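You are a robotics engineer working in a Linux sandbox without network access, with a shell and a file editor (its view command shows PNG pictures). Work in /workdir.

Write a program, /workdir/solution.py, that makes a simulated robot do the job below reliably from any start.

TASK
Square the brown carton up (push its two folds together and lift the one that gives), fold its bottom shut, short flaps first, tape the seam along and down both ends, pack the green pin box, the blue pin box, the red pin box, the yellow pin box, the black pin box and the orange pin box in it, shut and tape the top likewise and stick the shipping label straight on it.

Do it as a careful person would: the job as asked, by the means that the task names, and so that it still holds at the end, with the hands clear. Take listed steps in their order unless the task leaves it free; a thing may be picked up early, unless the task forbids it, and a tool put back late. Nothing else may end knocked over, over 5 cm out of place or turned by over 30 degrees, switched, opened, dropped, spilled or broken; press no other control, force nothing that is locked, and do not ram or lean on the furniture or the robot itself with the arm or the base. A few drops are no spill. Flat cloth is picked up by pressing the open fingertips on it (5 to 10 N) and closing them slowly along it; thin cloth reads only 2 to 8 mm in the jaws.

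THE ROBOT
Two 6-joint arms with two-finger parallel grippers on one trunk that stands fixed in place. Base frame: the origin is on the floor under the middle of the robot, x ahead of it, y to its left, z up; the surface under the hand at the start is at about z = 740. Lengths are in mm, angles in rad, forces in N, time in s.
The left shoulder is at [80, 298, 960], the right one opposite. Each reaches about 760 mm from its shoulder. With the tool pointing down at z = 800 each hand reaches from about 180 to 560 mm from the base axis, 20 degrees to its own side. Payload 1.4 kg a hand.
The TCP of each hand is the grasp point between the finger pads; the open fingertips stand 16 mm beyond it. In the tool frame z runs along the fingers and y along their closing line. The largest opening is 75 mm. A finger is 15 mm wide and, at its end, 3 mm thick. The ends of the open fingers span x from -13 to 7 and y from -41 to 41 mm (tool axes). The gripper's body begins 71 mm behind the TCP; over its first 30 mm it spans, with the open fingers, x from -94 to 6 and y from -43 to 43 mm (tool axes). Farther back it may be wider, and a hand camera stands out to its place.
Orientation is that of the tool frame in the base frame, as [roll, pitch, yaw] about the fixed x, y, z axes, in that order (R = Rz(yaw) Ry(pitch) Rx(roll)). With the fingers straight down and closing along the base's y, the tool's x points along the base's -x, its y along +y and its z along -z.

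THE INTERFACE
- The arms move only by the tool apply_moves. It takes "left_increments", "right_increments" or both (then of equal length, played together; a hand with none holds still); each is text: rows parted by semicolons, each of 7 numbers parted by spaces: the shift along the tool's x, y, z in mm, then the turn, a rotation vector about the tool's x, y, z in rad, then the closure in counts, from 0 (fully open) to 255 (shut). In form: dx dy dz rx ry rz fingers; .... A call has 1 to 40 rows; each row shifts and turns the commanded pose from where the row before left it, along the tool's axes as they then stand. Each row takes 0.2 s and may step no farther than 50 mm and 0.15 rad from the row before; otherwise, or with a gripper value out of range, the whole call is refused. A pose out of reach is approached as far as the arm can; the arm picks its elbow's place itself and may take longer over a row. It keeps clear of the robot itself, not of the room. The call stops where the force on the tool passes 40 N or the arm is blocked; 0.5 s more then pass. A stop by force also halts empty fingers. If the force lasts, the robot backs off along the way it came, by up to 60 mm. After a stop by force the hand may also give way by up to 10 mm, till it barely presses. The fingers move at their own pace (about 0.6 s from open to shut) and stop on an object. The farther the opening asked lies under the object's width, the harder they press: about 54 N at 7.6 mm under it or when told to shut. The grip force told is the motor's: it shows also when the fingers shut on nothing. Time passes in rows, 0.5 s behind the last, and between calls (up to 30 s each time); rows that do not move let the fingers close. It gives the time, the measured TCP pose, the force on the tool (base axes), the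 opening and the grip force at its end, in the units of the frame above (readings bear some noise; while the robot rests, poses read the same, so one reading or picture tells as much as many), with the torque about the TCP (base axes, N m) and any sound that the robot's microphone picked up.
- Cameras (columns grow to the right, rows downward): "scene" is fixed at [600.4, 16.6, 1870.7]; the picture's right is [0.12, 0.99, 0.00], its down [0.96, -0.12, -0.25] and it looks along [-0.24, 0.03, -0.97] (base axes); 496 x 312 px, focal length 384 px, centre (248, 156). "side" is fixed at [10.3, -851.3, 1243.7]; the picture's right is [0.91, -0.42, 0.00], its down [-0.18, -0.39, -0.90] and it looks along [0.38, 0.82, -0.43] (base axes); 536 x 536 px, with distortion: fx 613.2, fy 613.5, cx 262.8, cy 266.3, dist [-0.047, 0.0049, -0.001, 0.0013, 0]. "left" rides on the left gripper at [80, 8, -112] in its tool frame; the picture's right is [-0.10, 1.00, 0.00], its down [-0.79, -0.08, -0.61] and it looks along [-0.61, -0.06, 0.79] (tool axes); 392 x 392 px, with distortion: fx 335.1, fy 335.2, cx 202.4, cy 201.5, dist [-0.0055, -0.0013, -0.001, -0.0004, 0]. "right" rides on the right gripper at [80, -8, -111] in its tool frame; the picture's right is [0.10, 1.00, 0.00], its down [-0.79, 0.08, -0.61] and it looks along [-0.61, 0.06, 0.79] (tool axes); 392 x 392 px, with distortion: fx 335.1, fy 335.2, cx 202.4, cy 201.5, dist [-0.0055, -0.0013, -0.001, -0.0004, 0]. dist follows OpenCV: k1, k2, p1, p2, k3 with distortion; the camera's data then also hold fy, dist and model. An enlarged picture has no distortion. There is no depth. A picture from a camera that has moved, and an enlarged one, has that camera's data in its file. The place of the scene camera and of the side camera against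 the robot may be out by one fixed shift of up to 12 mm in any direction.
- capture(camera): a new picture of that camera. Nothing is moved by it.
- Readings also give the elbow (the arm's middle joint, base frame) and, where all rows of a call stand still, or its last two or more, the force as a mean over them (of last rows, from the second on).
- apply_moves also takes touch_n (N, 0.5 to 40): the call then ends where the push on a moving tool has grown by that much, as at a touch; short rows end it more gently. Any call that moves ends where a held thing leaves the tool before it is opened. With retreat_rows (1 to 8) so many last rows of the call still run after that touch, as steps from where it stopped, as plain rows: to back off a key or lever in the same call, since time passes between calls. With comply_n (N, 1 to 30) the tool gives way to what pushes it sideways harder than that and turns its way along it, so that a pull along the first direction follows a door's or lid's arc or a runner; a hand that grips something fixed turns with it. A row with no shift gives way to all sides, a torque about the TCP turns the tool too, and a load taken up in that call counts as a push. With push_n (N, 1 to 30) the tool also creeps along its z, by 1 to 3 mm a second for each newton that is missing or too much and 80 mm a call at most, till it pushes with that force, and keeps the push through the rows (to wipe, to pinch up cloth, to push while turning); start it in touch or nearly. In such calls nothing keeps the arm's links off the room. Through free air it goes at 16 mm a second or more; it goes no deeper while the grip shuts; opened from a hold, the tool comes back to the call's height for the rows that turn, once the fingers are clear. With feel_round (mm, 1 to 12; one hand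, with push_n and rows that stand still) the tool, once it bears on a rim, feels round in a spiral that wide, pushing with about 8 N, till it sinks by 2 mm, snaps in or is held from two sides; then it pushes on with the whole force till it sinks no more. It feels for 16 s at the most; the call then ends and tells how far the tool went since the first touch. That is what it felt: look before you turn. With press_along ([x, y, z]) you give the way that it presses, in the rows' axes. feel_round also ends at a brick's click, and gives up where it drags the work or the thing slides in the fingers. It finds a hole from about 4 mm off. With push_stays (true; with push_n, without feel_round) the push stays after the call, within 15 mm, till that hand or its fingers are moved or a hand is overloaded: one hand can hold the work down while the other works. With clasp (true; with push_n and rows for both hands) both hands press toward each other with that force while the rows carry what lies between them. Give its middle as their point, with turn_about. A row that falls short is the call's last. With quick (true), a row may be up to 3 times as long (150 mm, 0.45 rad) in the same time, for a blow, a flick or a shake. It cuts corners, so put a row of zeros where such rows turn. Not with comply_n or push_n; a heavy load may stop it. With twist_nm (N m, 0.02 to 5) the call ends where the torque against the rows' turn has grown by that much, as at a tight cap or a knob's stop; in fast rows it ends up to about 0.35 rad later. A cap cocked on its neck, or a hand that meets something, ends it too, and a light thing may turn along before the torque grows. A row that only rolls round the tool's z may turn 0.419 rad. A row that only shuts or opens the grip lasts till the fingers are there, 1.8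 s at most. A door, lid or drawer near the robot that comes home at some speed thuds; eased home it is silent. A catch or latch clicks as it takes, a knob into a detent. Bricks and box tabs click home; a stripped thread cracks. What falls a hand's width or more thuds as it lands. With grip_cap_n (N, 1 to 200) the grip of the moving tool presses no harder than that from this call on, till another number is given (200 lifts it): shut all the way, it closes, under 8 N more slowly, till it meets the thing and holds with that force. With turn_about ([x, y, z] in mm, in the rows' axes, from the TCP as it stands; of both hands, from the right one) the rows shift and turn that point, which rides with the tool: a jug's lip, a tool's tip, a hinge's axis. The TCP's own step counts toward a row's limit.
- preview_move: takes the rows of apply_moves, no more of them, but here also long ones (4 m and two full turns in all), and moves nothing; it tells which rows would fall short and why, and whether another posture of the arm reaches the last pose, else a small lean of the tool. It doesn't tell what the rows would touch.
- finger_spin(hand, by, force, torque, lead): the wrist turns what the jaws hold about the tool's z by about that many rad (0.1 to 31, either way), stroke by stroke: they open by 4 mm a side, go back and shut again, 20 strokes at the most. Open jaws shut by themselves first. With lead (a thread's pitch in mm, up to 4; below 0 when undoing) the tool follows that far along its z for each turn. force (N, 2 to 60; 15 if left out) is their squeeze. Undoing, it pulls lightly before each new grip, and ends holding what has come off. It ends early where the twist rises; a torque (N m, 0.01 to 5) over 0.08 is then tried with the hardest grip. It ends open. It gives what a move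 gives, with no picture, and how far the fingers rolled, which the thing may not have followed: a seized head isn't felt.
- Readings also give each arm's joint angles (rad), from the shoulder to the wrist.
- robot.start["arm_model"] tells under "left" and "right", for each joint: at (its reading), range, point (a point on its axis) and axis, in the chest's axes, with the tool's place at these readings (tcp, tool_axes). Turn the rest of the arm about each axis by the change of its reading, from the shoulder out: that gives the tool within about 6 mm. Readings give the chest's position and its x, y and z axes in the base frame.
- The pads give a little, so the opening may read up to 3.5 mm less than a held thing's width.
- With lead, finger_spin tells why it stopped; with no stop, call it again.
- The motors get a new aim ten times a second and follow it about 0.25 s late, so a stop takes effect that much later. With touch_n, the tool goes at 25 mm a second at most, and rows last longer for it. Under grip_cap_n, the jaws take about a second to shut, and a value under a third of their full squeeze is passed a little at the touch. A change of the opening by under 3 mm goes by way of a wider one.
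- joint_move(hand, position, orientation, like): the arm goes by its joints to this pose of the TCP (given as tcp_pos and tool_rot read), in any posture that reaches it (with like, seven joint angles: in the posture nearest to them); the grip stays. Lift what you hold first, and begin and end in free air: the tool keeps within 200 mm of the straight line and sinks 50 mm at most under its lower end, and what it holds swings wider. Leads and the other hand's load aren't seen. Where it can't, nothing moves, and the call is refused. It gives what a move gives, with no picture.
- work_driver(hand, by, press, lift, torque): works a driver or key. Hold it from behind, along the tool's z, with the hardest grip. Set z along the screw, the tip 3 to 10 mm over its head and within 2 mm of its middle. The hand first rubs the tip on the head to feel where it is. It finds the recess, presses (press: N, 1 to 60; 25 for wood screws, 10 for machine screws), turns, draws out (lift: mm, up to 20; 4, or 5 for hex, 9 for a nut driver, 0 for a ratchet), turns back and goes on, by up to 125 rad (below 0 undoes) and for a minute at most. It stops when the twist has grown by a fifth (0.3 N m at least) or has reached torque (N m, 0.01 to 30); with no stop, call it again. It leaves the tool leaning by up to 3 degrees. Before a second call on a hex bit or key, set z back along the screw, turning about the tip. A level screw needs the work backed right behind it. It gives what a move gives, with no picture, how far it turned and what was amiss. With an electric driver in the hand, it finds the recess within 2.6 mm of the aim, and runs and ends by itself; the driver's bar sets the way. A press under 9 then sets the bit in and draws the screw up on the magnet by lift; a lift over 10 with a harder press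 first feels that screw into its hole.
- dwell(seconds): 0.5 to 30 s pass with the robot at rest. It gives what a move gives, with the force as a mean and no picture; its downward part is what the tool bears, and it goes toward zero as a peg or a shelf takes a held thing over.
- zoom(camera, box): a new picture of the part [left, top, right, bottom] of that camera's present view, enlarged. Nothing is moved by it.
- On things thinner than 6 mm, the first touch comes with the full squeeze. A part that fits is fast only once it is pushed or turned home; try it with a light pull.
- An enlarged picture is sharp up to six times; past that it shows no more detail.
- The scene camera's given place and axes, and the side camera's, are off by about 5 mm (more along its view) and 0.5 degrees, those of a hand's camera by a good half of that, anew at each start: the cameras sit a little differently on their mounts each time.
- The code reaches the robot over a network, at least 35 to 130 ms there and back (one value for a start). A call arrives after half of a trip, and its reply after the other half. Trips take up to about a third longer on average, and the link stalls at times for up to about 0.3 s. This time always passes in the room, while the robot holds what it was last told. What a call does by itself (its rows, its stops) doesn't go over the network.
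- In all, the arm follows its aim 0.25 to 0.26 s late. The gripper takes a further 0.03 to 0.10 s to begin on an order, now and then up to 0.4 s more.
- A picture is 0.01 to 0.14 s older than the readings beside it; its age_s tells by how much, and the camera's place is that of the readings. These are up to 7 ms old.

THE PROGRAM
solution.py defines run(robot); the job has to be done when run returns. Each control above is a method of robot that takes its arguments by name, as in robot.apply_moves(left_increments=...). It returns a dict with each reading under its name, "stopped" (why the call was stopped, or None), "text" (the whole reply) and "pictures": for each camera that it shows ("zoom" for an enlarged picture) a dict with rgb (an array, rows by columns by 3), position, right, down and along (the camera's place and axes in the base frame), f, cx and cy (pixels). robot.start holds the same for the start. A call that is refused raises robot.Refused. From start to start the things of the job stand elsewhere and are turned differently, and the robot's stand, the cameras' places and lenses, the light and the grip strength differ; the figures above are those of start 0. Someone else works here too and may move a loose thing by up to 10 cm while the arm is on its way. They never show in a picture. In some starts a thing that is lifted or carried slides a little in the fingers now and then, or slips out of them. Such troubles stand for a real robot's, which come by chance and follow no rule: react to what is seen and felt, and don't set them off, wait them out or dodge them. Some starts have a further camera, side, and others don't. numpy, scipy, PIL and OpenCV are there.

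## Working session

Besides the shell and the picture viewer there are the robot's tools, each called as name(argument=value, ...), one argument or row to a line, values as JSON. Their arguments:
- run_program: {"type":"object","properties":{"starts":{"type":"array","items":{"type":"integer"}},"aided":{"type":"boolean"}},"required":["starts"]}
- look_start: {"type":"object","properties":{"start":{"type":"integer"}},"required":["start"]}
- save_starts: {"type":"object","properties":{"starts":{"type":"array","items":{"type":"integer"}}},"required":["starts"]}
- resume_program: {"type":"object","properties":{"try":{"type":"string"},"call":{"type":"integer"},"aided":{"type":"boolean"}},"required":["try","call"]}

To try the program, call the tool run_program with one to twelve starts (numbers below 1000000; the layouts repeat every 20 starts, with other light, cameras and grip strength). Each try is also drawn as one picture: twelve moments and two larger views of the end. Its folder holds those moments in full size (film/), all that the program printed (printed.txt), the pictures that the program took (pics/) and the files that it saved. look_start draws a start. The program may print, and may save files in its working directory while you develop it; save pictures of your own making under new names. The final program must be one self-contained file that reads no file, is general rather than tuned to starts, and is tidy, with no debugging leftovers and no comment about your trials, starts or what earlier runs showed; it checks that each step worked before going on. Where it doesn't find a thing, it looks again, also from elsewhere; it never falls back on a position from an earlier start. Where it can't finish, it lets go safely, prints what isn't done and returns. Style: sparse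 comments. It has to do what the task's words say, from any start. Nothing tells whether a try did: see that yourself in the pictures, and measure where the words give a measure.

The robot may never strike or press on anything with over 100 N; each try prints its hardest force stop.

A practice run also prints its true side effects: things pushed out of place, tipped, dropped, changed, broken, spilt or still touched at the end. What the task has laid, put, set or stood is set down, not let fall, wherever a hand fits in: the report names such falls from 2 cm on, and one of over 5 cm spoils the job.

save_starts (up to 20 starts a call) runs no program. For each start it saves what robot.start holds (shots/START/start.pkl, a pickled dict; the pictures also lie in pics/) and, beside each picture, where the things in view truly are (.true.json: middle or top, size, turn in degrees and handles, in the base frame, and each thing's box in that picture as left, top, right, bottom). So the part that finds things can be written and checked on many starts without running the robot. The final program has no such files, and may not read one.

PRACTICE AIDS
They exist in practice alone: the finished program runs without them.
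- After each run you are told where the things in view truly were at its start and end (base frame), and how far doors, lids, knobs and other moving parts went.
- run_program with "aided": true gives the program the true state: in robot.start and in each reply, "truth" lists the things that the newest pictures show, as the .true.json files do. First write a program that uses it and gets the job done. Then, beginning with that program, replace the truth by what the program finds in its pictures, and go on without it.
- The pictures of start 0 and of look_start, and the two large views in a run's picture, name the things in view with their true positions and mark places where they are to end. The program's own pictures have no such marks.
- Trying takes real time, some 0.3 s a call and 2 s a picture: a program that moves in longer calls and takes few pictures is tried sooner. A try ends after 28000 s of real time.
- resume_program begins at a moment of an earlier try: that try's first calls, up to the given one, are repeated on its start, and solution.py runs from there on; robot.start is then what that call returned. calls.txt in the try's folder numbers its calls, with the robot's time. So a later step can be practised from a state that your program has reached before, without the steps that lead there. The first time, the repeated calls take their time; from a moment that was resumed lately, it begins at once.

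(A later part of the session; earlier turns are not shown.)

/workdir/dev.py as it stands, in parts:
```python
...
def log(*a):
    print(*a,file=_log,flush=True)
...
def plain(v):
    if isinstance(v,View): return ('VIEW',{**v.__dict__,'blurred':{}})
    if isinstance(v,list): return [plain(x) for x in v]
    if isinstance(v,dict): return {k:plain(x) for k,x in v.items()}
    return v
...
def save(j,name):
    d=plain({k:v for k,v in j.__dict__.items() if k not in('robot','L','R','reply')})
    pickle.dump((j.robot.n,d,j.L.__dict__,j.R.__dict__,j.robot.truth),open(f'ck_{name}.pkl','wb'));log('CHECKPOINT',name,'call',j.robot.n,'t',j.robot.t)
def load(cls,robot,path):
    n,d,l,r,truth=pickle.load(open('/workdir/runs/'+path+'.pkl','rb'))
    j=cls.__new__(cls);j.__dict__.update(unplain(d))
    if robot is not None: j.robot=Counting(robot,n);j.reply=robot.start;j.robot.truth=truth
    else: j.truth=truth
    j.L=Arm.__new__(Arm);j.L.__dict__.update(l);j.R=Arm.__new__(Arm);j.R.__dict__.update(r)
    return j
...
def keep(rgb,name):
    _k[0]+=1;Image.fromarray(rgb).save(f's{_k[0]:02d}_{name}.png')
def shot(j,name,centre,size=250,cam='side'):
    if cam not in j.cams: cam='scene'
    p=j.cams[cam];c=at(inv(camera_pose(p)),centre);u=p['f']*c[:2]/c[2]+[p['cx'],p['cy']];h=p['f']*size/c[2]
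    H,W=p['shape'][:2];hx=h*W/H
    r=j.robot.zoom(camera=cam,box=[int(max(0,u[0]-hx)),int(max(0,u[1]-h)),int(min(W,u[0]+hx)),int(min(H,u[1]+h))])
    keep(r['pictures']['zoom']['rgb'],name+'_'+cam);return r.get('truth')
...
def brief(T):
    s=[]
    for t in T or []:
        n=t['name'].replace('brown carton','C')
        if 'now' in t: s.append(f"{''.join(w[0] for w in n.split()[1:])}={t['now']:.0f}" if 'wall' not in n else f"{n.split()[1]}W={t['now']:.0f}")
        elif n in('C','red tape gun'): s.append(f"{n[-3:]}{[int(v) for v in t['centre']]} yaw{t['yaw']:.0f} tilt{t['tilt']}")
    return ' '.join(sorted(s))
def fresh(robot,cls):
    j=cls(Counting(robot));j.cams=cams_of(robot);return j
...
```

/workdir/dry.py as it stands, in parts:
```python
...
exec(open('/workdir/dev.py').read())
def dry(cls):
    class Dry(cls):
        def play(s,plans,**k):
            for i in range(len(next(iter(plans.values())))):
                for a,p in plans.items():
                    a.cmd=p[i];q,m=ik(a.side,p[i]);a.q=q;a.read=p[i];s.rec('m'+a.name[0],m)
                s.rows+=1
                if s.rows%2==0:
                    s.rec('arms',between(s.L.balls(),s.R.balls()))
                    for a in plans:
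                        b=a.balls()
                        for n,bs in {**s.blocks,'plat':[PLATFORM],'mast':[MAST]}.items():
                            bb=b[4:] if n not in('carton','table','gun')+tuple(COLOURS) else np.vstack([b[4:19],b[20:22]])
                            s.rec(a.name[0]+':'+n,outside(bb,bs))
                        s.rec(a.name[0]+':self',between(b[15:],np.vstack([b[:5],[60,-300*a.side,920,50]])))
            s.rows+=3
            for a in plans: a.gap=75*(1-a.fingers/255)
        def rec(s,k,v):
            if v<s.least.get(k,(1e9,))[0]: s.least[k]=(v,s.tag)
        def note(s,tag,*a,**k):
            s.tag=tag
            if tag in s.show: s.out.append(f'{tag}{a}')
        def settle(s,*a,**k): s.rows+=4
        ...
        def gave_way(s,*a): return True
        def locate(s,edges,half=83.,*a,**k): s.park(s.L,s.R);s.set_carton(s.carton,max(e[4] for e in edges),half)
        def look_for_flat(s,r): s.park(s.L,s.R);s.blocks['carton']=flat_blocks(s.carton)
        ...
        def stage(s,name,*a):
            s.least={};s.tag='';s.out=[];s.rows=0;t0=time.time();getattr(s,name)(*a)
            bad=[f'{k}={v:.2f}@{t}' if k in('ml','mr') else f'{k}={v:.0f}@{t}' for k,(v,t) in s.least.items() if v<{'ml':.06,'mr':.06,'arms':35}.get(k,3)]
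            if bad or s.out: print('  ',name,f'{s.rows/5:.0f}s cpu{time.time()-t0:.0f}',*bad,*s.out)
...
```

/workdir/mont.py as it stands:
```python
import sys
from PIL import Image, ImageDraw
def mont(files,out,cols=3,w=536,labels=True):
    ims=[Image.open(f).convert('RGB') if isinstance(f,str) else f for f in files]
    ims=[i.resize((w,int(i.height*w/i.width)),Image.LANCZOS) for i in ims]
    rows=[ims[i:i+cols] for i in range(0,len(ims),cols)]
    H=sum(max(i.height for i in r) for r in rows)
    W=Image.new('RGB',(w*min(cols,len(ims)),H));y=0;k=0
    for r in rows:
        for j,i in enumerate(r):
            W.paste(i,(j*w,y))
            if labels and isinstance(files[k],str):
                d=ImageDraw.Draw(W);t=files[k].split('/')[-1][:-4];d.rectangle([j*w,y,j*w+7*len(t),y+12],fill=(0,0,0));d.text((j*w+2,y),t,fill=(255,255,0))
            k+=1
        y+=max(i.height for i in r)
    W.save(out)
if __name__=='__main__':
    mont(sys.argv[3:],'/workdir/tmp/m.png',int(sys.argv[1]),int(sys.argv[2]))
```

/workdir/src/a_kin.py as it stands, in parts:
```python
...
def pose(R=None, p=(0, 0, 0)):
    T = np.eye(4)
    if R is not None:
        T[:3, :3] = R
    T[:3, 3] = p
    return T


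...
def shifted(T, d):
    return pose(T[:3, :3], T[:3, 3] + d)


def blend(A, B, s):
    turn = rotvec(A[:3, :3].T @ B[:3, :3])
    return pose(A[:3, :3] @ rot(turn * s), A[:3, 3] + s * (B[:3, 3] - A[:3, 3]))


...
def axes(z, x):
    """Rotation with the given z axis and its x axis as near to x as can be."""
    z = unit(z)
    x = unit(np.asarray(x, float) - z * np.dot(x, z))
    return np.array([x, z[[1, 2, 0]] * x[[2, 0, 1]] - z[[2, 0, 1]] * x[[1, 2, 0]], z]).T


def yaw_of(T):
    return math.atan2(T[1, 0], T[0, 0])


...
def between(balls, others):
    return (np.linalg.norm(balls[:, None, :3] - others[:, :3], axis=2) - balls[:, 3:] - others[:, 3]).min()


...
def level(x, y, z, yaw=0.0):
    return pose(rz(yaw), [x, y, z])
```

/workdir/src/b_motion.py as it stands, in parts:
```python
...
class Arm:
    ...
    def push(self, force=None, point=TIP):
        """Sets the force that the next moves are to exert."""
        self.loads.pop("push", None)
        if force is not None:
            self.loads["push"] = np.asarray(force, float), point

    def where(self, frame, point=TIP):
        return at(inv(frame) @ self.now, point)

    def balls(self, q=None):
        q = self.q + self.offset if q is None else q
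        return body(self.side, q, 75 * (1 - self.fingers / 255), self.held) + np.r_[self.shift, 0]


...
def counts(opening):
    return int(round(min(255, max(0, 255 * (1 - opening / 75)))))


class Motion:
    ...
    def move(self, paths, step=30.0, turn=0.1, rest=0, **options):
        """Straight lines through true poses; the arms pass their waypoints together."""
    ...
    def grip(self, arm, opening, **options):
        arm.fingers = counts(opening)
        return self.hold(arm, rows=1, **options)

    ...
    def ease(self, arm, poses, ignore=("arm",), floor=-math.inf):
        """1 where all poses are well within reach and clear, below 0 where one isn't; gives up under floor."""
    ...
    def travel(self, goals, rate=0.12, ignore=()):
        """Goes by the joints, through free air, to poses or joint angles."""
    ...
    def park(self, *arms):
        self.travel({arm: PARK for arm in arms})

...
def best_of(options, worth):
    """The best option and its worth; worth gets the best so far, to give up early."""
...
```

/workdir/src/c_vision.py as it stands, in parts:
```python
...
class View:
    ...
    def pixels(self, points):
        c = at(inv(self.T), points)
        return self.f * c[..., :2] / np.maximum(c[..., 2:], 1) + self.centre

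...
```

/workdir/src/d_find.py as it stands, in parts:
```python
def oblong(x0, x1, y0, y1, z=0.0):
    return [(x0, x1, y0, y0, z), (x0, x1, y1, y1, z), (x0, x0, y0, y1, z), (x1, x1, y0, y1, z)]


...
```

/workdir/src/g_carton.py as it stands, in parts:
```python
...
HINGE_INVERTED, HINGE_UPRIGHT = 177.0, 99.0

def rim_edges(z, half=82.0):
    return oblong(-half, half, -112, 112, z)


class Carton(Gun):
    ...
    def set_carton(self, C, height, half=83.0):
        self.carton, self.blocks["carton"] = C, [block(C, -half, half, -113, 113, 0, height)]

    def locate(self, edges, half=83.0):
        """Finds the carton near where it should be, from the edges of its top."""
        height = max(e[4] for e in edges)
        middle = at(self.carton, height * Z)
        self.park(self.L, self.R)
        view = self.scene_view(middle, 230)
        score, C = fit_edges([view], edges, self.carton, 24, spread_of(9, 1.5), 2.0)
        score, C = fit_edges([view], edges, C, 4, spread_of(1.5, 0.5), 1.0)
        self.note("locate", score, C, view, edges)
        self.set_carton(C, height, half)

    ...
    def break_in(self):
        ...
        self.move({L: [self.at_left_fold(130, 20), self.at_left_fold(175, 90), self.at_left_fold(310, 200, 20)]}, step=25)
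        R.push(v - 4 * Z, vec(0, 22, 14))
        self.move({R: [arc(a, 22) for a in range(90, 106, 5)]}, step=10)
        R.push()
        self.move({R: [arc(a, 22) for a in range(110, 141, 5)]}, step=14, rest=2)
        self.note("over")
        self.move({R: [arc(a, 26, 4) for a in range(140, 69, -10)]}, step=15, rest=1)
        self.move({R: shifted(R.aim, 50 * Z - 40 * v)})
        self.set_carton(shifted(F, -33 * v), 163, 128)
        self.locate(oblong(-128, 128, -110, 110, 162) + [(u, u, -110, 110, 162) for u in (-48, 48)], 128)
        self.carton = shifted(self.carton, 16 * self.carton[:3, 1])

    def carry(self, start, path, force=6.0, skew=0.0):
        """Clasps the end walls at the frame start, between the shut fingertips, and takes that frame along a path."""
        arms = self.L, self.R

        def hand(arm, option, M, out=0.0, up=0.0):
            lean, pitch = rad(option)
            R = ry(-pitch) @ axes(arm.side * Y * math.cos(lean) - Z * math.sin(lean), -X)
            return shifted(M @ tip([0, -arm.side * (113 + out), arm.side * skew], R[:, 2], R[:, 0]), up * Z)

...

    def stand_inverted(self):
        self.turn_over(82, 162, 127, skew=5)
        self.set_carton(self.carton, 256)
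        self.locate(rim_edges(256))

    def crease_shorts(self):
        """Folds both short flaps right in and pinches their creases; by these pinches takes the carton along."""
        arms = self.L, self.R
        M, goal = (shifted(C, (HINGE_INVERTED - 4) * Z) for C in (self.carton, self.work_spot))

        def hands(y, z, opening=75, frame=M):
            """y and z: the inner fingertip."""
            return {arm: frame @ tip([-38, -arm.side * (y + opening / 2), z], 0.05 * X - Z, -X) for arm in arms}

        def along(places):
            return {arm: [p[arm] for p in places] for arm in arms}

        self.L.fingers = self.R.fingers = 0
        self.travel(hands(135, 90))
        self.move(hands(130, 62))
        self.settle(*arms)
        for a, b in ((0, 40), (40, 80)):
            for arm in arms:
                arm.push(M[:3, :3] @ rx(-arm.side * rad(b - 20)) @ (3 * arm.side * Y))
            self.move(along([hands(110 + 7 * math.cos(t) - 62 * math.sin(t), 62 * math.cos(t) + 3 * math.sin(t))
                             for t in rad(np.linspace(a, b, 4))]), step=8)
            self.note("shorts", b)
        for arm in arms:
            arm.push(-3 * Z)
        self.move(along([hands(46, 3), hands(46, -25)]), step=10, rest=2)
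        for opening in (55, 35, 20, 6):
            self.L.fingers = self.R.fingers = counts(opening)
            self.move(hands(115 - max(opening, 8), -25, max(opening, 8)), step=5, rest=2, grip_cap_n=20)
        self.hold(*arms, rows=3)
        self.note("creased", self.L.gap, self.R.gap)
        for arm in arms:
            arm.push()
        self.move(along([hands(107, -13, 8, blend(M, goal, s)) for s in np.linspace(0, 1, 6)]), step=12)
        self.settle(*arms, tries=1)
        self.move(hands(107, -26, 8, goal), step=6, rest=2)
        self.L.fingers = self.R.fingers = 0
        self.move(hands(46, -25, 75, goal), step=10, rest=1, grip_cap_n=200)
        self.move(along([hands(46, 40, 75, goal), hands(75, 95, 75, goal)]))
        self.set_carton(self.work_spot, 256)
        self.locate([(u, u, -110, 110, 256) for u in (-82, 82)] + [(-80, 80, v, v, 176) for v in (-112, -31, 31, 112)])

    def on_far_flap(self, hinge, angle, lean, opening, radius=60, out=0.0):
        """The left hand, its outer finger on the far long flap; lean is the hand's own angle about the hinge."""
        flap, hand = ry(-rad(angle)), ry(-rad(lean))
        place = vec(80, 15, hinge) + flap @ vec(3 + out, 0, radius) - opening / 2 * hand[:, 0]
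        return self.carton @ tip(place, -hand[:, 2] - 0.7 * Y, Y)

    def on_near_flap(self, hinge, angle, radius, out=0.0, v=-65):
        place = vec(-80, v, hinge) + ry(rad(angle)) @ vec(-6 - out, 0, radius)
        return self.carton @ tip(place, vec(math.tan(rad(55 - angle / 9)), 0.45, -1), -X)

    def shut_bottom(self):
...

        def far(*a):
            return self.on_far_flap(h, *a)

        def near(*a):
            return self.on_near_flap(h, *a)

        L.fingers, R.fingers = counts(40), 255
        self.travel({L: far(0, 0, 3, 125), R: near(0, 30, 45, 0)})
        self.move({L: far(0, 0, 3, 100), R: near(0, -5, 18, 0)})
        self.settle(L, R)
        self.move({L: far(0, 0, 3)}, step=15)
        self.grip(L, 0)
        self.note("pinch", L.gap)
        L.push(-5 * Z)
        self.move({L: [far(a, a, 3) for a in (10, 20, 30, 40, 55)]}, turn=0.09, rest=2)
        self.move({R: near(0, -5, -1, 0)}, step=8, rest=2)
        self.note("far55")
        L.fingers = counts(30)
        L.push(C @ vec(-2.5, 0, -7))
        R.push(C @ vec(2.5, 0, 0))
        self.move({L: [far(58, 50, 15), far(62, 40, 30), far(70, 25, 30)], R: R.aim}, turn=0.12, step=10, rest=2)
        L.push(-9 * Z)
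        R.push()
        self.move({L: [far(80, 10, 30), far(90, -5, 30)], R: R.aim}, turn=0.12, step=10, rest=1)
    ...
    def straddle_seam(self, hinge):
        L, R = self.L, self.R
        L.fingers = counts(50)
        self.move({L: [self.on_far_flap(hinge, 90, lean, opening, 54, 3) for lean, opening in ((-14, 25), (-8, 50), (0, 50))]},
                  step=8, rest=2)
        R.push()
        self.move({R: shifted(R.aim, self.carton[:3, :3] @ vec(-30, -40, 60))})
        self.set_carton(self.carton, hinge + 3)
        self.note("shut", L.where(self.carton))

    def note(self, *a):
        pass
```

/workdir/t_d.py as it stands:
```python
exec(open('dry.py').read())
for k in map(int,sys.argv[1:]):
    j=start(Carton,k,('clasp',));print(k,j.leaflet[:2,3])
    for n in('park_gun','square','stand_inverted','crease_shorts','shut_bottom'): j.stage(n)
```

```bash
cd /workdir && python3 - <<'E'
s=open('dry.py').read()
s=s.replace("s.rec('arms',between(s.L.balls(),s.R.balls()))","A,B=s.L.balls(),s.R.balls();D=np.linalg.norm(A[:,None,:3]-B[:,:3],axis=2)-A[:,3:]-B[:,3];s.rec('arms',D.min(),'/%d,%d'%np.unravel_index(D.argmin(),D.shape))")
s=s.replace("def rec(s,k,v):","def rec(s,k,v,x=''):").replace("s.least[k]=(v,s.tag)","s.least[k]=(v,s.tag+x)")
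s=s.replace("s.rec('m'+a.name[0],m)","s.rec('m'+a.name[0],m,'/j%d'%(np.minimum(q-Q_LOW,Q_HIGH-q).argmin()+1) if m>min(np.minimum(q-Q_LOW,Q_HIGH-q))-1e-6 else '/far')")
s=s.replace("s.out.append(f'{tag}{a}')","s.out.append(f'{tag}'+re.sub(r'np.float64|(?<=\\.\\d\\d)\\d+| ','',str(a)))").replace("def dry(cls):","import re\ndef dry(cls):")
s=s.replace("if v<{'ml':.06,'mr':.06,'arms':35}.get(k,3)]","if v<{'ml':.06,'mr':.06,'arms':35}.get(k,3) and not(name in('crease_shorts','shut_bottom','shut_top','pack') and k.endswith(':carton'))]")
open('dry.py','w').write(s)
s=open('src/g_carton.py').read()
a=s.index("    def crease_shorts(self):");b=s.index("    def on_far_flap(")
s=s[:a]+'''    def crease_shorts(self):
        """Folds both short flaps right in and pinches their creases, so that they stay down."""
        arms = self.L, self.R
        M = shifted(self.carton, (HINGE_INVERTED - 4) * Z)

        def hand(arm, pitch, y, z, opening=75):
            """y and z: the inner fingertip."""
            return M @ tip([0.9 * pitch - 40, -arm.side * (y + opening / 2), z], ry(-rad(pitch)) @ -Z, -X)

        pitches = {arm: best_of((8, 14, 20), lambda p, _: self.ease(
            arm, [hand(arm, p, y, z) for y, z in ((145, 62), (46, 35), (46, -25))], ("arm", "carton")))[0] for arm in arms}

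        def hands(*places):
            return {arm: [hand(arm, pitches[arm], *p) for p in places] for arm in arms}

        self.L.fingers = self.R.fingers = 0
        self.travel({arm: p[0] for arm, p in hands((145, 62)).items()})
        self.settle(*arms)
        self.move(hands((122, 62)), step=12)
        for a, b in ((0, 40), (40, 80)):
            for arm in arms:
                arm.push(M[:3, :3] @ rx(-arm.side * rad(b - 20)) @ (3 * arm.side * Y))
            self.move(hands(*[(110 + 7 * math.cos(t) - 62 * math.sin(t), 62 * math.cos(t) + 3 * math.sin(t))
                              for t in rad(np.linspace(a, b, 4))]), step=8)
            self.note("shorts", b)
        for arm in arms:
            arm.push(-3 * Z)
        self.move(hands((46, 3), (46, -25)), step=10, rest=2)
        for opening in (55, 35, 20, 8):
            self.L.fingers = self.R.fingers = counts(opening)
            self.move(hands((115 - opening, -25, opening)), step=5, rest=2)
        self.note("creased", self.L.gap, self.R.gap)
        self.L.fingers = self.R.fingers = 0
        self.move(hands((46, -25)), step=10, rest=1)
        for arm in arms:
            arm.push()
        self.move(hands((46, 30), (145, 45)))

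    def shift_to(self, goal, held_at, edges, lift=10.0, force=6.0):
        start, end = (shifted(C, held_at * Z) for C in (self.carton, goal))
        self.carry(start, [shifted(blend(start, end, s), lift * Z) for s in (0, 0.33, 0.67, 1)] + [shifted(end, -Z)], force)
        self.carton = goal
        self.locate(edges)

    def ready_bottom(self):
        edges = [(u, u, -110, 110, 256) for u in (-82, 82)] + [(-80, 80, v, v, 176) for v in (-112, -31, 31, 112)]
        self.locate(edges)
        self.shift_to(self.work_spot, 135, edges)

'''+s[b:]
open('src/g_carton.py','w').write(s)
E
sed -i "s/'crease_shorts','shut_bottom'): j/'crease_shorts','ready_bottom','shut_bottom'): j/" t_d.py; time python3 t_d.py 0 6 17 9 15 12
```

```text
0 [588.7  40.3]
   stand_inverted 25s cpu0 clasp(((35,60),(0.52)),((35,70),(0.59)))
   ready_bottom 28s cpu0 l:carton=-39@clasped clasp(((45,0),0.95),((55,60),(0.39)))
   shut_bottom 33s cpu0 arms=1@pinch/15,15
6 [ 487.4 -137.2]
   stand_inverted 27s cpu0 r:carton=-24@clasped clasp(((35,50),(0.87)),((35,70),(0.22)))
   ready_bottom 29s cpu1 mr=0.00@carried/j4 l:carton=-26@clasped clasp(((35,10),(0.29)),((55,50),(-0.33)))
   shut_bottom 34s cpu0 arms=1@pinch/15,15
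17 [651.6 -32.2]
   stand_inverted 25s cpu0 clasp(((35,70),(0.44)),((35,70),(0.21)))
   ready_bottom 30s cpu1 mr=-0.09@carried/far l:carton=-44@clasped clasp(((35,0),1.0),((55,70),(-1.20)))
   shut_bottom 33s cpu0 arms=1@pinch/15,15
9 [471.6  79.2]
   square 86s cpu2 l:blue=1@
   stand_inverted 27s cpu0 mr=0.05@clasp/j3 l:carton=-31@clasped clasp(((35,50),(0.31)),((45,60),(0.12)))
   ready_bottom 26s cpu0 l:carton=-18@clasped r:carton=-7@clasped clasp(((55,-20),(0.57)),((55,40),0.9))
   shut_bottom 32s cpu0 arms=1@pinch/15,15
15 [ 491.4 -119.7]
   stand_inverted 27s cpu0 r:carton=-35@clasped clasp(((35,50),(0.72)),((35,70),(0.20)))
   ready_bottom 29s cpu1 mr=0.00@carried/j4 l:carton=-27@clasped clasp(((35,10),(0.38)),((55,50),(-0.37)))
   shut_bottom 34s cpu0 arms=1@pinch/15,15
12 [540.4  82.7]
   stand_inverted 25s cpu0 l:carton=-35@clasped clasp(((45,60),(0.35)),((45,60),(0.18)))
   ready_bottom 26s cpu0 l:carton=-23@clasped r:carton=2@clasped clasp(((55,-10),0.9),((55,50),(0.73)))
   shut_bottom 32s cpu0 arms=1@pinch/15,15
real	0m29.353s
user	0m29.375s
sys	0m0.132s
```

```bash
cd /workdir && python3 - <<'E'
s=open('src/g_carton.py').read()
a=s.index("    def carry(self");b=s.index("    def stand_inverted(")
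s=s[:a]+'''    def carry(self, path, rigid, force=6.0, skew=0.0):
        """Clasps the end walls between the shut fingertips, at the first frame of a path, and follows the path.

        Unless rigid, the hands may roll on their tips on the way."""
        arms, shares = (self.L, self.R), np.linspace(0, 1, len(path))

        def hand(arm, option, M, out=0.0, up=0.0):
            lean, pitch = rad(option)
            R = ry(-pitch) @ axes(arm.side * Y * math.cos(lean) - Z * math.sin(lean), -X)
            return shifted(M @ tip([0, -arm.side * (113 + out), arm.side * skew], R[:, 2], R[:, 0]), up * Z)

        def choose(arm, ends, frames, near):
            def worth(option, floor):
                poses = [hand(arm, option, M, *away) for M in ends for away in ((22,), (36, 30))]
                cost = abs(np.subtract(option, near)) @ [0.005, 0 if rigid else 0.003]
                return self.ease(arm, poses + [hand(arm, option, M) for M in frames], ("arm", "carton"), floor + cost) - cost

            option, ease = best_of(itertools.product((35, 27, 45, 55), range(-20, 91, 5)), worth)
            self.note("clasp", option, ease)
            return np.array(option)

        if rigid:
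            first = last = {arm: choose(arm, [path[0], path[-1]], path, (35, 0)) for arm in arms}
        else:
            first = {arm: choose(arm, path[:1], path[:1], (50, 35)) for arm in arms}
            last = {arm: choose(arm, path[-1:], path[-1:], first[arm]) for arm in arms}

        def hands(k, *away):
            return {arm: hand(arm, first[arm] + shares[k] * (last[arm] - first[arm]), path[k], *away) for arm in arms}

        def press(k, f):
            for arm in arms:
                arm.push(path[k][:3, 1] * arm.side * f)

        self.L.fingers = self.R.fingers = 255
        self.travel(hands(0, 36, 30))
        self.move(hands(0, 22))
        self.settle(*arms)
        press(0, force)
        self.move(hands(0), step=5, rest=2)
        self.note("clasped", *(arm.where(path[0]) for arm in arms))
        for k in range(1, len(path)):
            press(k, force)
            self.move(hands(k), step=14, turn=0.09, rest=2 * (k == len(path) - 1))
        self.note("carried", *(arm.where(path[-1]) for arm in arms))
        press(-1, 0)
        self.move(hands(-1, 22), step=7)
        self.move(hands(-1, 36, 30))

    def turning_spot(self):
        foot = self.leaflet[0, 3]
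        return level(np.clip(330, foot - 240, foot - 150), np.clip(self.carton[1, 3], -60, -20), TABLE)

    def turn_over(self, held_at, clear, rests_at, skew=0.0):
        """A quarter turn about the length; the end that faced the robot comes on top. Heights are of the clasp."""
        start, spot = self.carton @ pose(None, held_at), self.turning_spot()
        up = level(min(spot[0, 3], 340), spot[1, 3], TABLE + clear)
        end = shifted(spot, rests_at * Z) @ pose(ry(math.pi / 2))
        path = [start, shifted(start, 25 * Z), up] + [up @ pose(ry(rad(a))) for a in (30, 60, 90)]
        self.carry(path + [shifted(end, 18 * Z), end], True, skew=skew)
        self.carton = spot

    def shift_to(self, goal, height, force=5.0):
        """Slides the standing carton over the table."""
        path = [blend(self.carton, goal, s) @ pose(None, [-35, 0, height]) for s in np.linspace(0, 1, 5)]
        self.carry(path, False, force)
        self.carton = goal

'''+s[b:]
a=s.index("    def shift_to(self, goal, held_at");b=s.index("    def ready_bottom(")
s=s[:a]+s[b:]
s=s.replace("self.shift_to(self.work_spot, 135, edges)","self.shift_to(self.work_spot, 135)\n        self.locate(edges)")
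s=s.replace("""        self.turn_over(82, 162, 127, skew=5)
        self.set_carton(self.carton, 256)
""","""        self.turn_over(82 * Z, 162, 127, skew=5)
""")
s=s.replace("""        middle = at(self.carton, height * Z)
""","""        middle = at(self.carton, height * Z)
        self.set_carton(self.carton, height, half)
""")
s=s.replace("self.set_carton(shifted(F, -33 * v), 163, 128)","self.carton = shifted(F, -33 * v)")
s=s.replace("R: near(0, -5, 18, 0)","R: near(0, -18, 18, 0)").replace("R: near(0, -5, -1, 0)","R: near(0, -18, -1, 0)").replace("R: near(0, 30, 45, 0)","R: near(0, 0, 45, 0)").replace("0.45, -1), -X)","0.7, -1), -X)")
open('src/g_carton.py','w').write(s)
s=open('dry.py').read()
s=s.replace("def locate(s,edges,half=83.,*a,**k): s.park(s.L,s.R);s.set_carton(s.carton,max(e[4] for e in edges),half)","def locate(s,edges,half=83.,*a,**k): s.set_carton(s.carton,max(e[4] for e in edges),half);s.park(s.L,s.R)")
s=s.replace("def note(s,tag,*a,**k):","def note(s,tag,*a,**k):\n            if tag=='clasped': s.blocks.pop('carton')")
open('dry.py','w').write(s)
E
time python3 t_d.py 0 6 17 9 15 12 18
```

```text
0 [588.7  40.3]
   stand_inverted 26s cpu1 clasp((35,55),(0.68)) clasp((27,65),(0.65))
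   ready_bottom 26s cpu0 clasp((45,35),(0.97)) clasp((45,35),(0.97)) clasp((45,20),(0.95)) clasp((55,60),(0.87))
   shut_bottom 33s cpu0 arms=18@pinch/15,15
6 [ 487.4 -137.2]
   stand_inverted 28s cpu1 clasp((35,50),(1.0)) clasp((35,65),(0.40))
   ready_bottom 28s cpu0 mr=0.00@carried/j4 l:plat=-1@clasped clasp((45,35),(0.97)) clasp((45,35),(0.97)) clasp((35,20),(0.05)) clasp((55,45),(-0.22))
   shut_bottom 34s cpu0 mr=0.05@near90/j4 arms=18@pinch/15,15
17 [651.6 -32.2]
   stand_inverted 28s cpu1 clasp((35,65),(0.59)) clasp((35,70),(0.40))
   ready_bottom 26s cpu0 mr=0.00@carried/j4 clasp((45,35),(0.97)) clasp((45,35),(0.97)) clasp((45,20),(0.95)) clasp((55,60),(-0.80))
   shut_bottom 33s cpu0 mr=0.01@near90/j4 arms=18@pinch/15,15
9 [471.6  79.2]
   square 86s cpu2 l:blue=1@
   stand_inverted 28s cpu1 clasp((35,50),(0.62)) clasp((35,55),(0.39))
   ready_bottom 25s cpu0 ml=0.00@carried/j6 clasp((45,30),(0.96)) clasp((45,30),(0.96)) clasp((45,15),(-0.21)) clasp((55,35),(0.93))
   shut_bottom 32s cpu0 arms=18@pinch/15,15
15 [ 491.4 -119.7]
   stand_inverted 28s cpu1 clasp((27,40),(0.82)) clasp((35,65),(0.40))
   ready_bottom 28s cpu1 mr=0.00@carried/j4 l:plat=-1@clasped clasp((45,35),(0.97)) clasp((45,35),(0.97)) clasp((35,20),(0.05)) clasp((55,45),(-0.25))
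   shut_bottom 34s cpu0 mr=0.04@near90/j4 arms=18@pinch/15,15
12 [540.4  82.7]
   stand_inverted 29s cpu1 clasp((35,50),(0.58)) clasp((35,55),(0.33))
   ready_bottom 25s cpu0 clasp((45,35),(0.97)) clasp((45,35),(0.97)) clasp((45,20),(0.95)) clasp((55,45),(0.92))
   shut_bottom 32s cpu0 arms=18@pinch/15,15
18 [591.2 -87.9]
   square 79s cpu1 l:red=-2@
   stand_inverted 28s cpu1 clasp((27,45),(0.67)) clasp((35,70),(0.49))
   ready_bottom 28s cpu1 mr=0.00@carried/j4 clasp((45,35),(0.97)) clasp((45,35),(0.97)) clasp((35,15),(0.65)) clasp((55,50),(-0.85))
   shut_bottom 34s cpu0 mr=0.00@near90/j4 arms=18@pinch/15,15
real	0m39.667s
user	0m39.400s
sys	0m0.288s
```

```bash
cd /workdir && python3 - <<'E'
s=open('src/g_carton.py').read()
s=s.replace("""itertools.product((35, 27, 45, 55), range(-20, 91, 5))""","""itertools.product((35, 27, 45, 55) if rigid else (70, 60, 50), range(-20, 91, 5))""")
s=s.replace("(50, 35))","(60, 35))")
a=s.index("    def shift_to(self");b=s.index("    def stand_inverted(")
s=s[:a]+'''    def draw_to(self, goal, rim):
        """Slides the open carton over the table by one of its long flaps."""
        L = self.L
        path = [blend(self.carton, goal, s) for s in np.linspace(0, 1, 5)]

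        def pinching(option, C, up=0.0):
            u, v, lean = option
            return C @ tip([u, v, rim - 22 + up], rx(-rad(lean)) @ -Z, Y)

        def worth(option, floor):
            poses = [pinching(option, C, up) for C, up in [(path[0], 42), (path[-1], 42)] + [(C, 0) for C in path]]
            return self.ease(L, poses, ("arm", "carton"), floor) - option[1] / 400

        option, ease = best_of(itertools.product((81.5, -81.5), (0, 40, 80), (35, 20, 50)), worth)
        self.note("clasp", option, ease)
        L.fingers = counts(40)
        self.travel({L: pinching(option, path[0], 42)})
        self.settle(L)
        self.move({L: pinching(option, path[0])}, step=15)
        self.grip(L, 0)
        self.note("drawing", L.gap)
        self.move({L: [pinching(option, C) for C in path]}, step=14, turn=0.07, rest=2)
        self.settle(L, tries=2)
        self.grip(L, 40)
        self.move({L: pinching(option, goal, 42)})
        self.carton = goal

    def stand_upright(self):
        """From the work spot, where it stands on its open flaps, by two quarter turns."""
        self.locate(top_edges(HINGE_INVERTED + 3))
        spot = self.turning_spot()
        self.carry([blend(self.carton, spot, s) @ pose(None, [-15, 0, 155]) for s in np.linspace(0, 1, 5)], False, 5)
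        self.carton = spot
        self.locate(top_edges(HINGE_INVERTED + 3))
        self.turn_over(118 * Z, 152, 82)
        self.locate(oblong(-118, 61, -112, 112, 165) + [(-38, -38, -110, 110, 165)], 118)
        self.turn_over(vec(-12, 0, 83), 140, 72)
        self.locate(rim_edges(179))

'''+s[b:]
s=s.replace("self.shift_to(self.work_spot, 135)","self.draw_to(self.work_spot, 256)")
s=s.replace("def rim_edges(z, half=82.0):\n    return oblong(-half, half, -112, 112, z)","def rim_edges(z):\n    return oblong(-82, 82, -112, 112, z)\n\n\ndef top_edges(z):\n    return oblong(-82, 82, -112, 112, z)")
s=s.replace("self.move({R: shifted(R.aim, self.carton[:3, :3] @ vec(-30, -40, 60))})","self.move({R: shifted(R.aim, self.carton[:3, :3] @ vec(-70, -15, 35))})")
open('src/g_carton.py','w').write(s)
E
sed -i "s/'shut_bottom'): j/'shut_bottom','stand_upright'): j/" t_d.py; sed -i "s/if tag=='clasped': s.blocks.pop('carton')/if tag in('clasped','drawing'): s.blocks.pop('carton')/" dry.py; time python3 t_d.py 0 6 17 9 15 12 18 | grep -v stand_inv
```

```text
0 [588.7  40.3]
   ready_bottom 22s cpu0 clasp((81.5,0,50),1.0)
   shut_bottom 33s cpu0 arms=18@pinch/15,15
   stand_upright 80s cpu1 clasp((50,30),(0.93)) clasp((60,45),(0.95)) clasp((50,30),(1.0)) clasp((60,45),(1.0)) clasp((35,50),(1.0)) clasp((27,65),(0.69)) clasp((35,50),(0.86)) clasp((27,65),(0.67))
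6 [ 487.4 -137.2]
   ready_bottom 24s cpu0 clasp((81.5,0,50),1.0)
   shut_bottom 34s cpu0 arms=18@pinch/15,15
   stand_upright 82s cpu1 ml=0.00@clasp/j6 clasp((50,20),(-0.12)) clasp((70,35),(0.95)) clasp((50,20),(1.0)) clasp((70,35),(1.0)) clasp((45,50),(0.76)) clasp((27,65),(0.58)) clasp((45,50),(0.51)) clasp((27,60),(0.58))
17 [651.6 -32.2]
   ready_bottom 24s cpu0 clasp((-81.5,0,50),1.0)
   shut_bottom 33s cpu0 arms=18@pinch/15,15
   stand_upright 81s cpu2 clasp((50,35),(0.95)) clasp((70,45),(0.92)) clasp((50,35),(1.0)) clasp((70,45),(1.0)) clasp((27,55),(0.96)) clasp((35,70),(0.41)) clasp((27,55),(0.96)) clasp((35,70),(0.37))
9 [471.6  79.2]
   square 86s cpu1 l:blue=1@
   ready_bottom 22s cpu0 clasp((81.5,0,35),1.0)
   shut_bottom 32s cpu0 arms=18@pinch/15,15
   stand_upright 79s cpu1 clasp((70,-20),(0.65)) clasp((60,35),(1.0)) clasp((70,-10),(0.97)) clasp((60,35),(1.0)) clasp((27,45),(0.95)) clasp((27,55),(0.71)) clasp((27,45),(0.65)) clasp((27,55),(0.53))
15 [ 491.4 -119.7]
   ready_bottom 24s cpu0 clasp((81.5,0,50),1.0)
   shut_bottom 34s cpu0 arms=18@pinch/15,15
   stand_upright 82s cpu2 ml=0.01@clasp/j6 clasp((50,20),(-0.07)) clasp((70,35),(0.95)) clasp((50,20),(1.0)) clasp((70,35),(1.0)) clasp((45,50),(0.76)) clasp((27,65),(0.58)) clasp((45,50),(0.51)) clasp((27,60),(0.58))
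12 [540.4  82.7]
   ready_bottom 22s cpu0 clasp((81.5,0,50),1.0)
   shut_bottom 32s cpu0 arms=18@pinch/15,15
   stand_upright 78s cpu1 clasp((60,25),(0.97)) clasp((60,40),(0.98)) clasp((60,25),(1.0)) clasp((60,40),(1.0)) clasp((27,50),(0.91)) clasp((27,55),(0.77)) clasp((27,50),(0.73)) clasp((27,55),(0.61))
18 [591.2 -87.9]
   square 79s cpu2 l:red=-2@
   ready_bottom 24s cpu0 clasp((81.5,0,50),1.0)
   shut_bottom 34s cpu0 arms=18@pinch/15,15
   stand_upright 80s cpu2 clasp((50,35),(0.61)) clasp((70,45),(0.92)) clasp((50,35),(1.0)) clasp((70,45),(1.0)) clasp((35,50),(1.0)) clasp((35,65),(0.61)) clasp((27,50),(0.96)) clasp((27,65),(0.60))
real	0m41.467s
user	0m41.243s
sys	0m0.272s
```

```bash
cd /workdir && python3 - <<'E'
s=open('src/g_carton.py').read()
s=s.replace("""            lean, pitch = rad(option)
            R = ry(-pitch) @ axes(arm.side * Y * math.cos(lean) - Z * math.sin(lean), -X)
""","""            lean, pitch, roll = rad(option)
            R = ry(-pitch) @ axes(arm.side * Y * math.cos(lean) - Z * math.sin(lean), -X) @ rz(roll)
""")
s=s.replace("@ [0.005, 0 if rigid else 0.003]","@ [0.005, 0 if rigid else 0.003, 0.005]")
s=s.replace("""            option, ease = best_of(itertools.product((35, 27, 45, 55) if rigid else (70, 60, 50), range(-20, 91, 5)), worth)
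""","""            leans, rolls = ((35, 27, 45, 55), (0,)) if rigid else ((68, 60, 50), (0, -25, 25))
            option, ease = best_of(itertools.product(leans, range(-20, 91, 5), rolls), worth)
""")
s=s.replace("(35, 0)) for","(35, 0, 0)) for").replace("(60, 35))","(60, 35, 0))")
open('src/g_carton.py','w').write(s)
E
cat >> dev.py <<'E'
def fmt(v):
    if isinstance(v,np.ndarray) and v.shape==(4,4): return f'<{v[0,3]:.0f},{v[1,3]:.0f},{v[2,3]:.0f}|{deg(yaw_of(v)):.1f}>'
    if isinstance(v,np.ndarray): return '['+' '.join(f'{x:.1f}' for x in v.ravel())+']'
    if isinstance(v,(float,np.floating)): return f'{v:.2f}'
    if isinstance(v,(tuple,list)): return '('+','.join(map(fmt,v))+')'
    return str(v)
def drawn(view,edges,C):
    im=view.rgb.copy()
    for x0,x1,y0,y1,z in edges:
        p=(view.pixels(at(C,[[x0,y0,z],[x1,y1,z]]))*8).astype(int)
        for a in p: cv2.circle(im,tuple(map(int,a)),16,(0,0,255),-1,cv2.LINE_AA,3)
    return im
def devcls(cls,pics=(),truths=(),quiet=()):
    class Dev(cls):
        def note(s,tag,*a):
            extra=''
            if a and isinstance(a[-1],list) and isinstance(a[-2],View):
                pickle.dump((plain(a[-2]),a[-1],a[-3],s.carton,s.robot.last),open(f'v_{s.robot.n}.pkl','wb'))
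                if tag in pics or '*' in pics: keep(drawn(a[-2],a[-1],a[-3]),tag)
                a=a[:-2]+('from',s.carton);extra=brief(s.robot.last)
            elif tag in pics or ('*' in pics and tag not in quiet):
                c=s.focus if getattr(s,'focus',None) is not None else (at(s.carton,[0,0,110]),260)
                T=shot(s,tag,*c);extra=brief(T)
            elif tag in truths: extra=brief(s.robot.capture(camera='scene').get('truth'))
            elif tag=='flat': extra=brief([t for t in s.robot.last if 'now' not in t])
            if tag not in quiet: log(f'{s.robot.t:.0f}s #{s.robot.n}',tag,*map(fmt,a),extra)
    return Dev
def stages(robot,cls,names,ck=None,**k):
    """runs stages; ck: 'NNN_start*/ck_x' of this start"""
    D=devcls(cls,**k)
    j=load(D,robot,ck) if ck else fresh(robot,D)
    try:
        for n in names:
            n,*a=n if isinstance(n,tuple) else (n,)
            if callable(n): n(j,*a);n=n.__name__
            else: getattr(j,n)(*a)
            save(j,n)
    except Exception: log(traceback.format_exc()[-900:])
    return j
E
cat > solution.py <<'E'
exec(open('/workdir/dev.py').read())
def run(robot):
    stages(robot,Carton,['calibrate','park_gun','square','stand_inverted','crease_shorts','ready_bottom','shut_bottom'],
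           pics=('lifted','top','locate','carried','creased','far90','shut'),truths=('rest1','over','shorts','far55','near90','upright'))
E
cat > show.sh <<'E'
#!/bin/bash
# show.sh COLS WIDTH [RUN] : log + montage of a run's s*.png
d=$(ls -d /workdir/runs/*${3}*/ | tail -1); cd $d; echo $d; cut -c1-230 log.txt; rm -f /workdir/tmp/m.png; ls s[0-9]*.png >/dev/null 2>&1 && python3 /workdir/mont.py $1 $2 s[0-9]*.png; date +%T
E
```

```text
(no output)
```

run_program(
  starts=[0,9],
  aided=true,
)

```text
start 0: the program ran to its end; ended at 272 s after 163 calls; force stops 0; side effects: pk carton back is still touched; picture: runs/040_start0/film.png
truly, at the start (base frame, mm): brown carton middle [435.0, 86.0, 742.0], turned -84.0 degrees; pin box middle [315.0, 317.0, 755.0], turned -93.0 degrees; brown carton inside top [393.0, 82.0, 823.0], turned -84.0 degrees; pin box middle [355.0, 459.0, 755.0], turned -163.0 degrees; pin box middle [396.0, 262.0, 755.0], turned -49.0 degrees; pin box middle [507.0, 438.0, 755.0], turned -114.0 degrees; pin box middle [525.0, 305.0, 755.0], turned -119.0 degrees; pin box middle [601.0, 437.0, 755.0], turned -71.0 degrees; shipping label middle [326.0, -472.0, 815.0], turned -85.0 degrees; brown carton front bottom flap middle [347.0, 78.0, 742.0], turned to 0.0 degrees (shut 90.0, open 0.0); brown carton left bottom flap middle [347.0, 108.0, 748.0], turned to 0.0 degrees (shut 90.0, open 0.0); brown carton back bottom flap middle [362.0, -81.0, 751.0], turned to 0.0 degrees (shut 90.0, open 0.0); brown carton right bottom flap middle [369.0, -111.0, 745.0], turned to -0.0 degrees (shut 90.0, open 0.0); brown carton left wall middle [432.0, 116.0, 748.0], turned to 2.0 degrees (shut 90.0, open 0.0); brown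 carton back wall middle [451.0, -73.0, 751.0], turned to 178.0 degrees (shut 90.0, open 0.0); brown carton right wall middle [454.0, -103.0, 745.0], turned to 2.0 degrees (shut 90.0, open 0.0)
truly, at the end (base frame, mm): brown carton middle [334.0, 115.0, 742.0], turned -92.0 degrees; pin box middle [315.0, 317.0, 755.0], turned -93.0 degrees; brown carton inside top [292.0, 116.0, 823.0], turned -92.0 degrees; pin box middle [355.0, 459.0, 755.0], turned -163.0 degrees; pin box middle [397.0, 265.0, 755.0], turned -45.0 degrees; pin box middle [507.0, 438.0, 755.0], turned -114.0 degrees; pin box middle [525.0, 305.0, 755.0], turned -119.0 degrees; pin box middle [601.0, 437.0, 755.0], turned -71.0 degrees; shipping label middle [326.0, -472.0, 815.0], turned -85.0 degrees; brown carton back wall middle [331.0, -2.0, 854.0], turned to 137.3 degrees (shut 90.0, open 0.0); brown carton back bottom flap middle [242.0, 0.0, 853.0], turned to 1.5 degrees (shut 90.0, open 0.0); brown carton right wall middle [329.0, -55.0, 797.0], turned to 42.7 degrees (shut 90.0, open 0.0); brown carton right bottom flap middle [244.0, -53.0, 796.0], turned to -1.3 degrees (shut 90.0, open 0.0); brown carton back top flap middle [420.0, -5.0, 854.0], turned to 0.0 degrees (shut 90.0, open 0.0); brown carton right top flap middle [414.0, -57.0, 797.0], turned to 1.2 degrees (shut 90.0, open 0.0); brown carton left wall middle [336.0, 168.0, 799.0], turned to 42.7 degrees (shut 90.0, open 0.0)
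truly, parts that move: brown carton front bottom flap turns from 90 (shut) to 0 (open) degrees: 0 at the start, 0 to 0.5 on the way, 0.5 at the end; brown carton left bottom flap turns from 90 (shut) to 0 (open) degrees: 0 at the start, 0 to 0.4 on the way, 0.4 at the end; brown carton back bottom flap turns from 90 (shut) to 0 (open) degrees: 0 at the start, -1.1 to 8.9 on the way, 1.5 at the end; brown carton right bottom flap turns from 90 (shut) to 0 (open) degrees: -0 at the start, -1.4 to -0 on the way, -1.3 at the end; brown carton left wall turns from 90 (shut) to 0 (open) degrees: 2 at the start, 2 to 101.2 on the way, 42.7 at the end; brown carton back wall turns from 90 (shut) to 0 (open) degrees: 178 at the start, 45 to 178 on the way, 137.3 at the end; brown carton right wall turns from 90 (shut) to 0 (open) degrees: 2 at the start, 2 to 135 on the way, 42.7 at the end; brown carton left top flap turns from 90 (shut) to 0 (open) degrees: 0 at the start, -0.1 to 0 on the way, -0.1 at the end

start 9: the program ran to its end; ended at 296 s after 166 calls; force stops 0; side effects: pk carton back bottom is still touched; picture: runs/040_start9/film.png
truly, at the start (base frame, mm): brown carton middle [302.0, 130.0, 742.0], turned -90.0 degrees; pin box middle [315.0, 465.0, 755.0], turned -4.0 degrees; brown carton inside top [260.0, 130.0, 823.0], turned -90.0 degrees; pin box middle [385.0, 287.0, 755.0], turned 0.0 degrees; pin box middle [436.0, 457.0, 755.0], turned 110.0 degrees; pin box middle [298.0, 385.0, 755.0], turned 14.0 degrees; pin box middle [250.0, 300.0, 755.0], turned -20.0 degrees; pin box middle [521.0, 387.0, 755.0], turned -75.0 degrees; shipping label middle [246.0, -429.0, 815.0], turned -80.0 degrees; brown carton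 back wall middle [301.0, -30.0, 751.0], turned to 178.0 degrees (shut 90.0, open 0.0); brown carton back bottom flap middle [212.0, -29.0, 751.0], turned to 0.0 degrees (shut 90.0, open 0.0); brown carton front bottom flap middle [213.0, 131.0, 742.0], turned to 0.0 degrees (shut 90.0, open 0.0); brown carton left wall middle [302.0, 160.0, 748.0], turned to 2.0 degrees (shut 90.0, open 0.0); brown carton left bottom flap middle [217.0, 161.0, 748.0], turned to 0.0 degrees (shut 90.0, open 0.0); brown carton back top flap middle [390.0, -30.0, 751.0], turned to 0.0 degrees (shut 90.0, open 0.0); brown carton front top flap middle [391.0, 130.0, 742.0], turned to 0.0 degrees (shut 90.0, open 0.0)
truly, at the end (base frame, mm): brown carton middle [335.0, 124.0, 742.0], turned -94.0 degrees; pin box middle [315.0, 465.0, 755.0], turned -4.0 degrees; brown carton inside top [293.0, 127.0, 823.0], turned -94.0 degrees; pin box middle [385.0, 287.0, 755.0], turned 0.0 degrees; pin box middle [436.0, 457.0, 755.0], turned 110.0 degrees; pin box middle [298.0, 385.0, 755.0], turned 14.0 degrees; pin box middle [250.0, 300.0, 755.0], turned -20.0 degrees; pin box middle [521.0, 387.0, 755.0], turned -75.0 degrees; shipping label middle [246.0, -429.0, 815.0], turned -80.0 degrees; brown carton back bottom flap middle [238.0, 21.0, 862.0], turned to 0.0 degrees (shut 90.0, open 0.0); brown carton back wall middle [327.0, 14.0, 862.0], turned to 133.5 degrees (shut 90.0, open 0.0); brown carton right bottom flap middle [238.0, -35.0, 800.0], turned to -0.0 degrees (shut 90.0, open 0.0); brown carton right wall middle [323.0, -42.0, 801.0], turned to 46.5 degrees (shut 90.0, open 0.0); brown carton back top flap middle [415.0, 8.0, 862.0], turned to 0.0 degrees (shut 90.0, open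 0.0); brown carton right top flap middle [407.0, -48.0, 800.0], turned to -0.0 degrees (shut 90.0, open 0.0); brown carton front bottom flap middle [247.0, 131.0, 742.0], turned to 0.1 degrees (shut 90.0, open 0.0)
truly, parts that move: brown carton back wall turns from 90 (shut) to 0 (open) degrees: 178 at the start, 45 to 178 on the way, 133.5 at the end; brown carton back bottom flap turns from 90 (shut) to 0 (open) degrees: 0 at the start, 0 to 0 on the way, 0 at the end; brown carton front bottom flap turns from 90 (shut) to 0 (open) degrees: 0 at the start, 0 to 0.2 on the way, 0.1 at the end; brown carton left wall turns from 90 (shut) to 0 (open) degrees: 2 at the start, 2 to 135 on the way, 46.2 at the end; brown carton left bottom flap turns from 90 (shut) to 0 (open) degrees: 0 at the start, 0 to 0 on the way, 0 at the end; brown carton back top flap turns from 90 (shut) to 0 (open) degrees: 0 at the start, 0 to 0 on the way, 0 at the end; brown carton front top flap turns from 90 (shut) to 0 (open) degrees: 0 at the start, 0 to 0.1 on the way, 0.1 at the end; brown carton left top flap turns from 90 (shut) to 0 (open) degrees: 0 at the start, 0 to 0 on the way, 0 at the end
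```

```bash
cd /workdir && ./show.sh 5 340 _start0
```

```text
/workdir/runs/040_start0/
CHECKPOINT calibrate call 29 t 39.3
CHECKPOINT park_gun call 49 t 80.9
86s #51 flat 0.33 <432,88,740|5.9> C[435, 86, 742] yaw-84 tilt0
105s #61 flat 0.32 <431,46,740|6.5> C[433, 44, 742] yaw-84 tilt0
121s #71 squeezed -1.00 3.92 [17.5 104.7 3.9] [10.8 -272.1 1.0] [-1.9 26.7 0.5] [2.4 -27.1 2.5] 
126s #73 lifted 8.86 [18.9 104.5 3.1] [6.2 -258.7 60.9] [-3.2 25.9 -0.1] [0.5 -25.8 7.9] C[434, 44, 742] yaw-85 tilt0 backW=156 lbf=0 leftW=24 ltf=0 rbf=-0 rightW=24 rtf=0
134s #80 upright [20.6 106.6 2.1] [12.3 -91.6 139.4] C[434, 45, 743] yaw-85 tilt1 backW=79 lbf=0 leftW=101 ltf=0 rbf=-0 rightW=101 rtf=0
139s #83 rest1 C[435, 45, 742] yaw-85 tilt0 ftf=0 lbf=0 leftW=30 ltf=0 rbf=-0 rightW=30 rtf=0
151s #91 top C[436, 34, 742] yaw-85 tilt0 backW=92 btf=0 lbf=0 leftW=88 ltf=0 rightW=88 rtf=-0
161s #95 over C[436, 57, 742] yaw-84 tilt0 backW=45 bbf=0 btf=0 ftf=0 rbf=-0 rightW=135 rtf=-0
169s #99 locate 0.36 <439,8,740|5.5> from <435,6,740|6.5> C[435, 59, 742] yaw-85 tilt0
CHECKPOINT square call 99 t 169.3
169s #99 clasp (35,55,0) 0.69 
169s #99 clasp (27,65,0) 0.73 
178s #103 clasped [-0.5 115.4 -1.9] [1.4 -116.6 8.0] 
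189s #111 carried [-20.0 112.0 -9.2] [-17.9 -110.3 4.6] C[283, -21, 833] yaw-89 tilt50 backW=89 lbf=0 leftW=91 ltf=-0 rbf=-0 rightW=91 rtf=-0
196s #115 locate 0.16 <326,-35,740|2.9> from <348,-20,740|0.0> C[273, -22, 799] yaw-85 tilt28 lbf=0 rbf=-0 rightW=81
CHECKPOINT stand_inverted call 115 t 196.5
204s #120 shorts 40 C[272, -21, 794] yaw-86 tilt28 backW=95 bbf=3 lbf=0 leftW=85 ltf=-0 rbf=-1 rightW=85
206s #122 shorts 80 C[347, 7, 742] yaw-82 tilt0 backW=100 bbf=-1 btf=0 lbf=0 leftW=80 rbf=-1 rightW=80
213s #128 creased 7.60 8.60 C[340, 61, 742] yaw-87 tilt0 backW=125 bbf=2 fbf=0 lbf=0 leftW=55 rbf=-1 rightW=55
CHECKPOINT crease_shorts call 130 t 216.1
219s #132 locate 0.13 <344,-36,740|2.8> from <326,-35,740|2.9> C[340, 61, 742] yaw-87 tilt0
219s #132 clasp (81.50,0,50) 1.00 
228s #136 drawing 0.10 
239s #142 locate -0.04 <360,-47,740|59.9> from <385,-50,740|52.0> C[340, 61, 742] yaw-87 tilt0
CHECKPOINT ready_bottom call 142 t 239.3
249s #148 pinch 0.10 
254s #151 far55 C[340, 61, 742] yaw-87 tilt0 backW=126 bbf=2 btf=0 leftW=54 rbf=-1 rightW=54 rtf=1
260s #155 far90 C[332, 110, 742] yaw-91 tilt0 backW=138 bbf=2 btf=0 lbf=0 leftW=42 rbf=-1 rightW=42
269s #160 near90 [37.8 82.5 114.5] [-37.8 -67.9 146.5] C[331, 111, 742] yaw-91 tilt0 backW=139 bbf=2 btf=0 leftW=41 rbf=-1 rightW=41 rtf=1
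272s #163 shut [19.0 77.8 121.4] C[334, 115, 742] yaw-92 tilt0 backW=137 bbf=2 btf=0 leftW=43 rbf=-1 rightW=43 rtf=1
CHECKPOINT shut_bottom call 163 t 272.4
19:38:16
```

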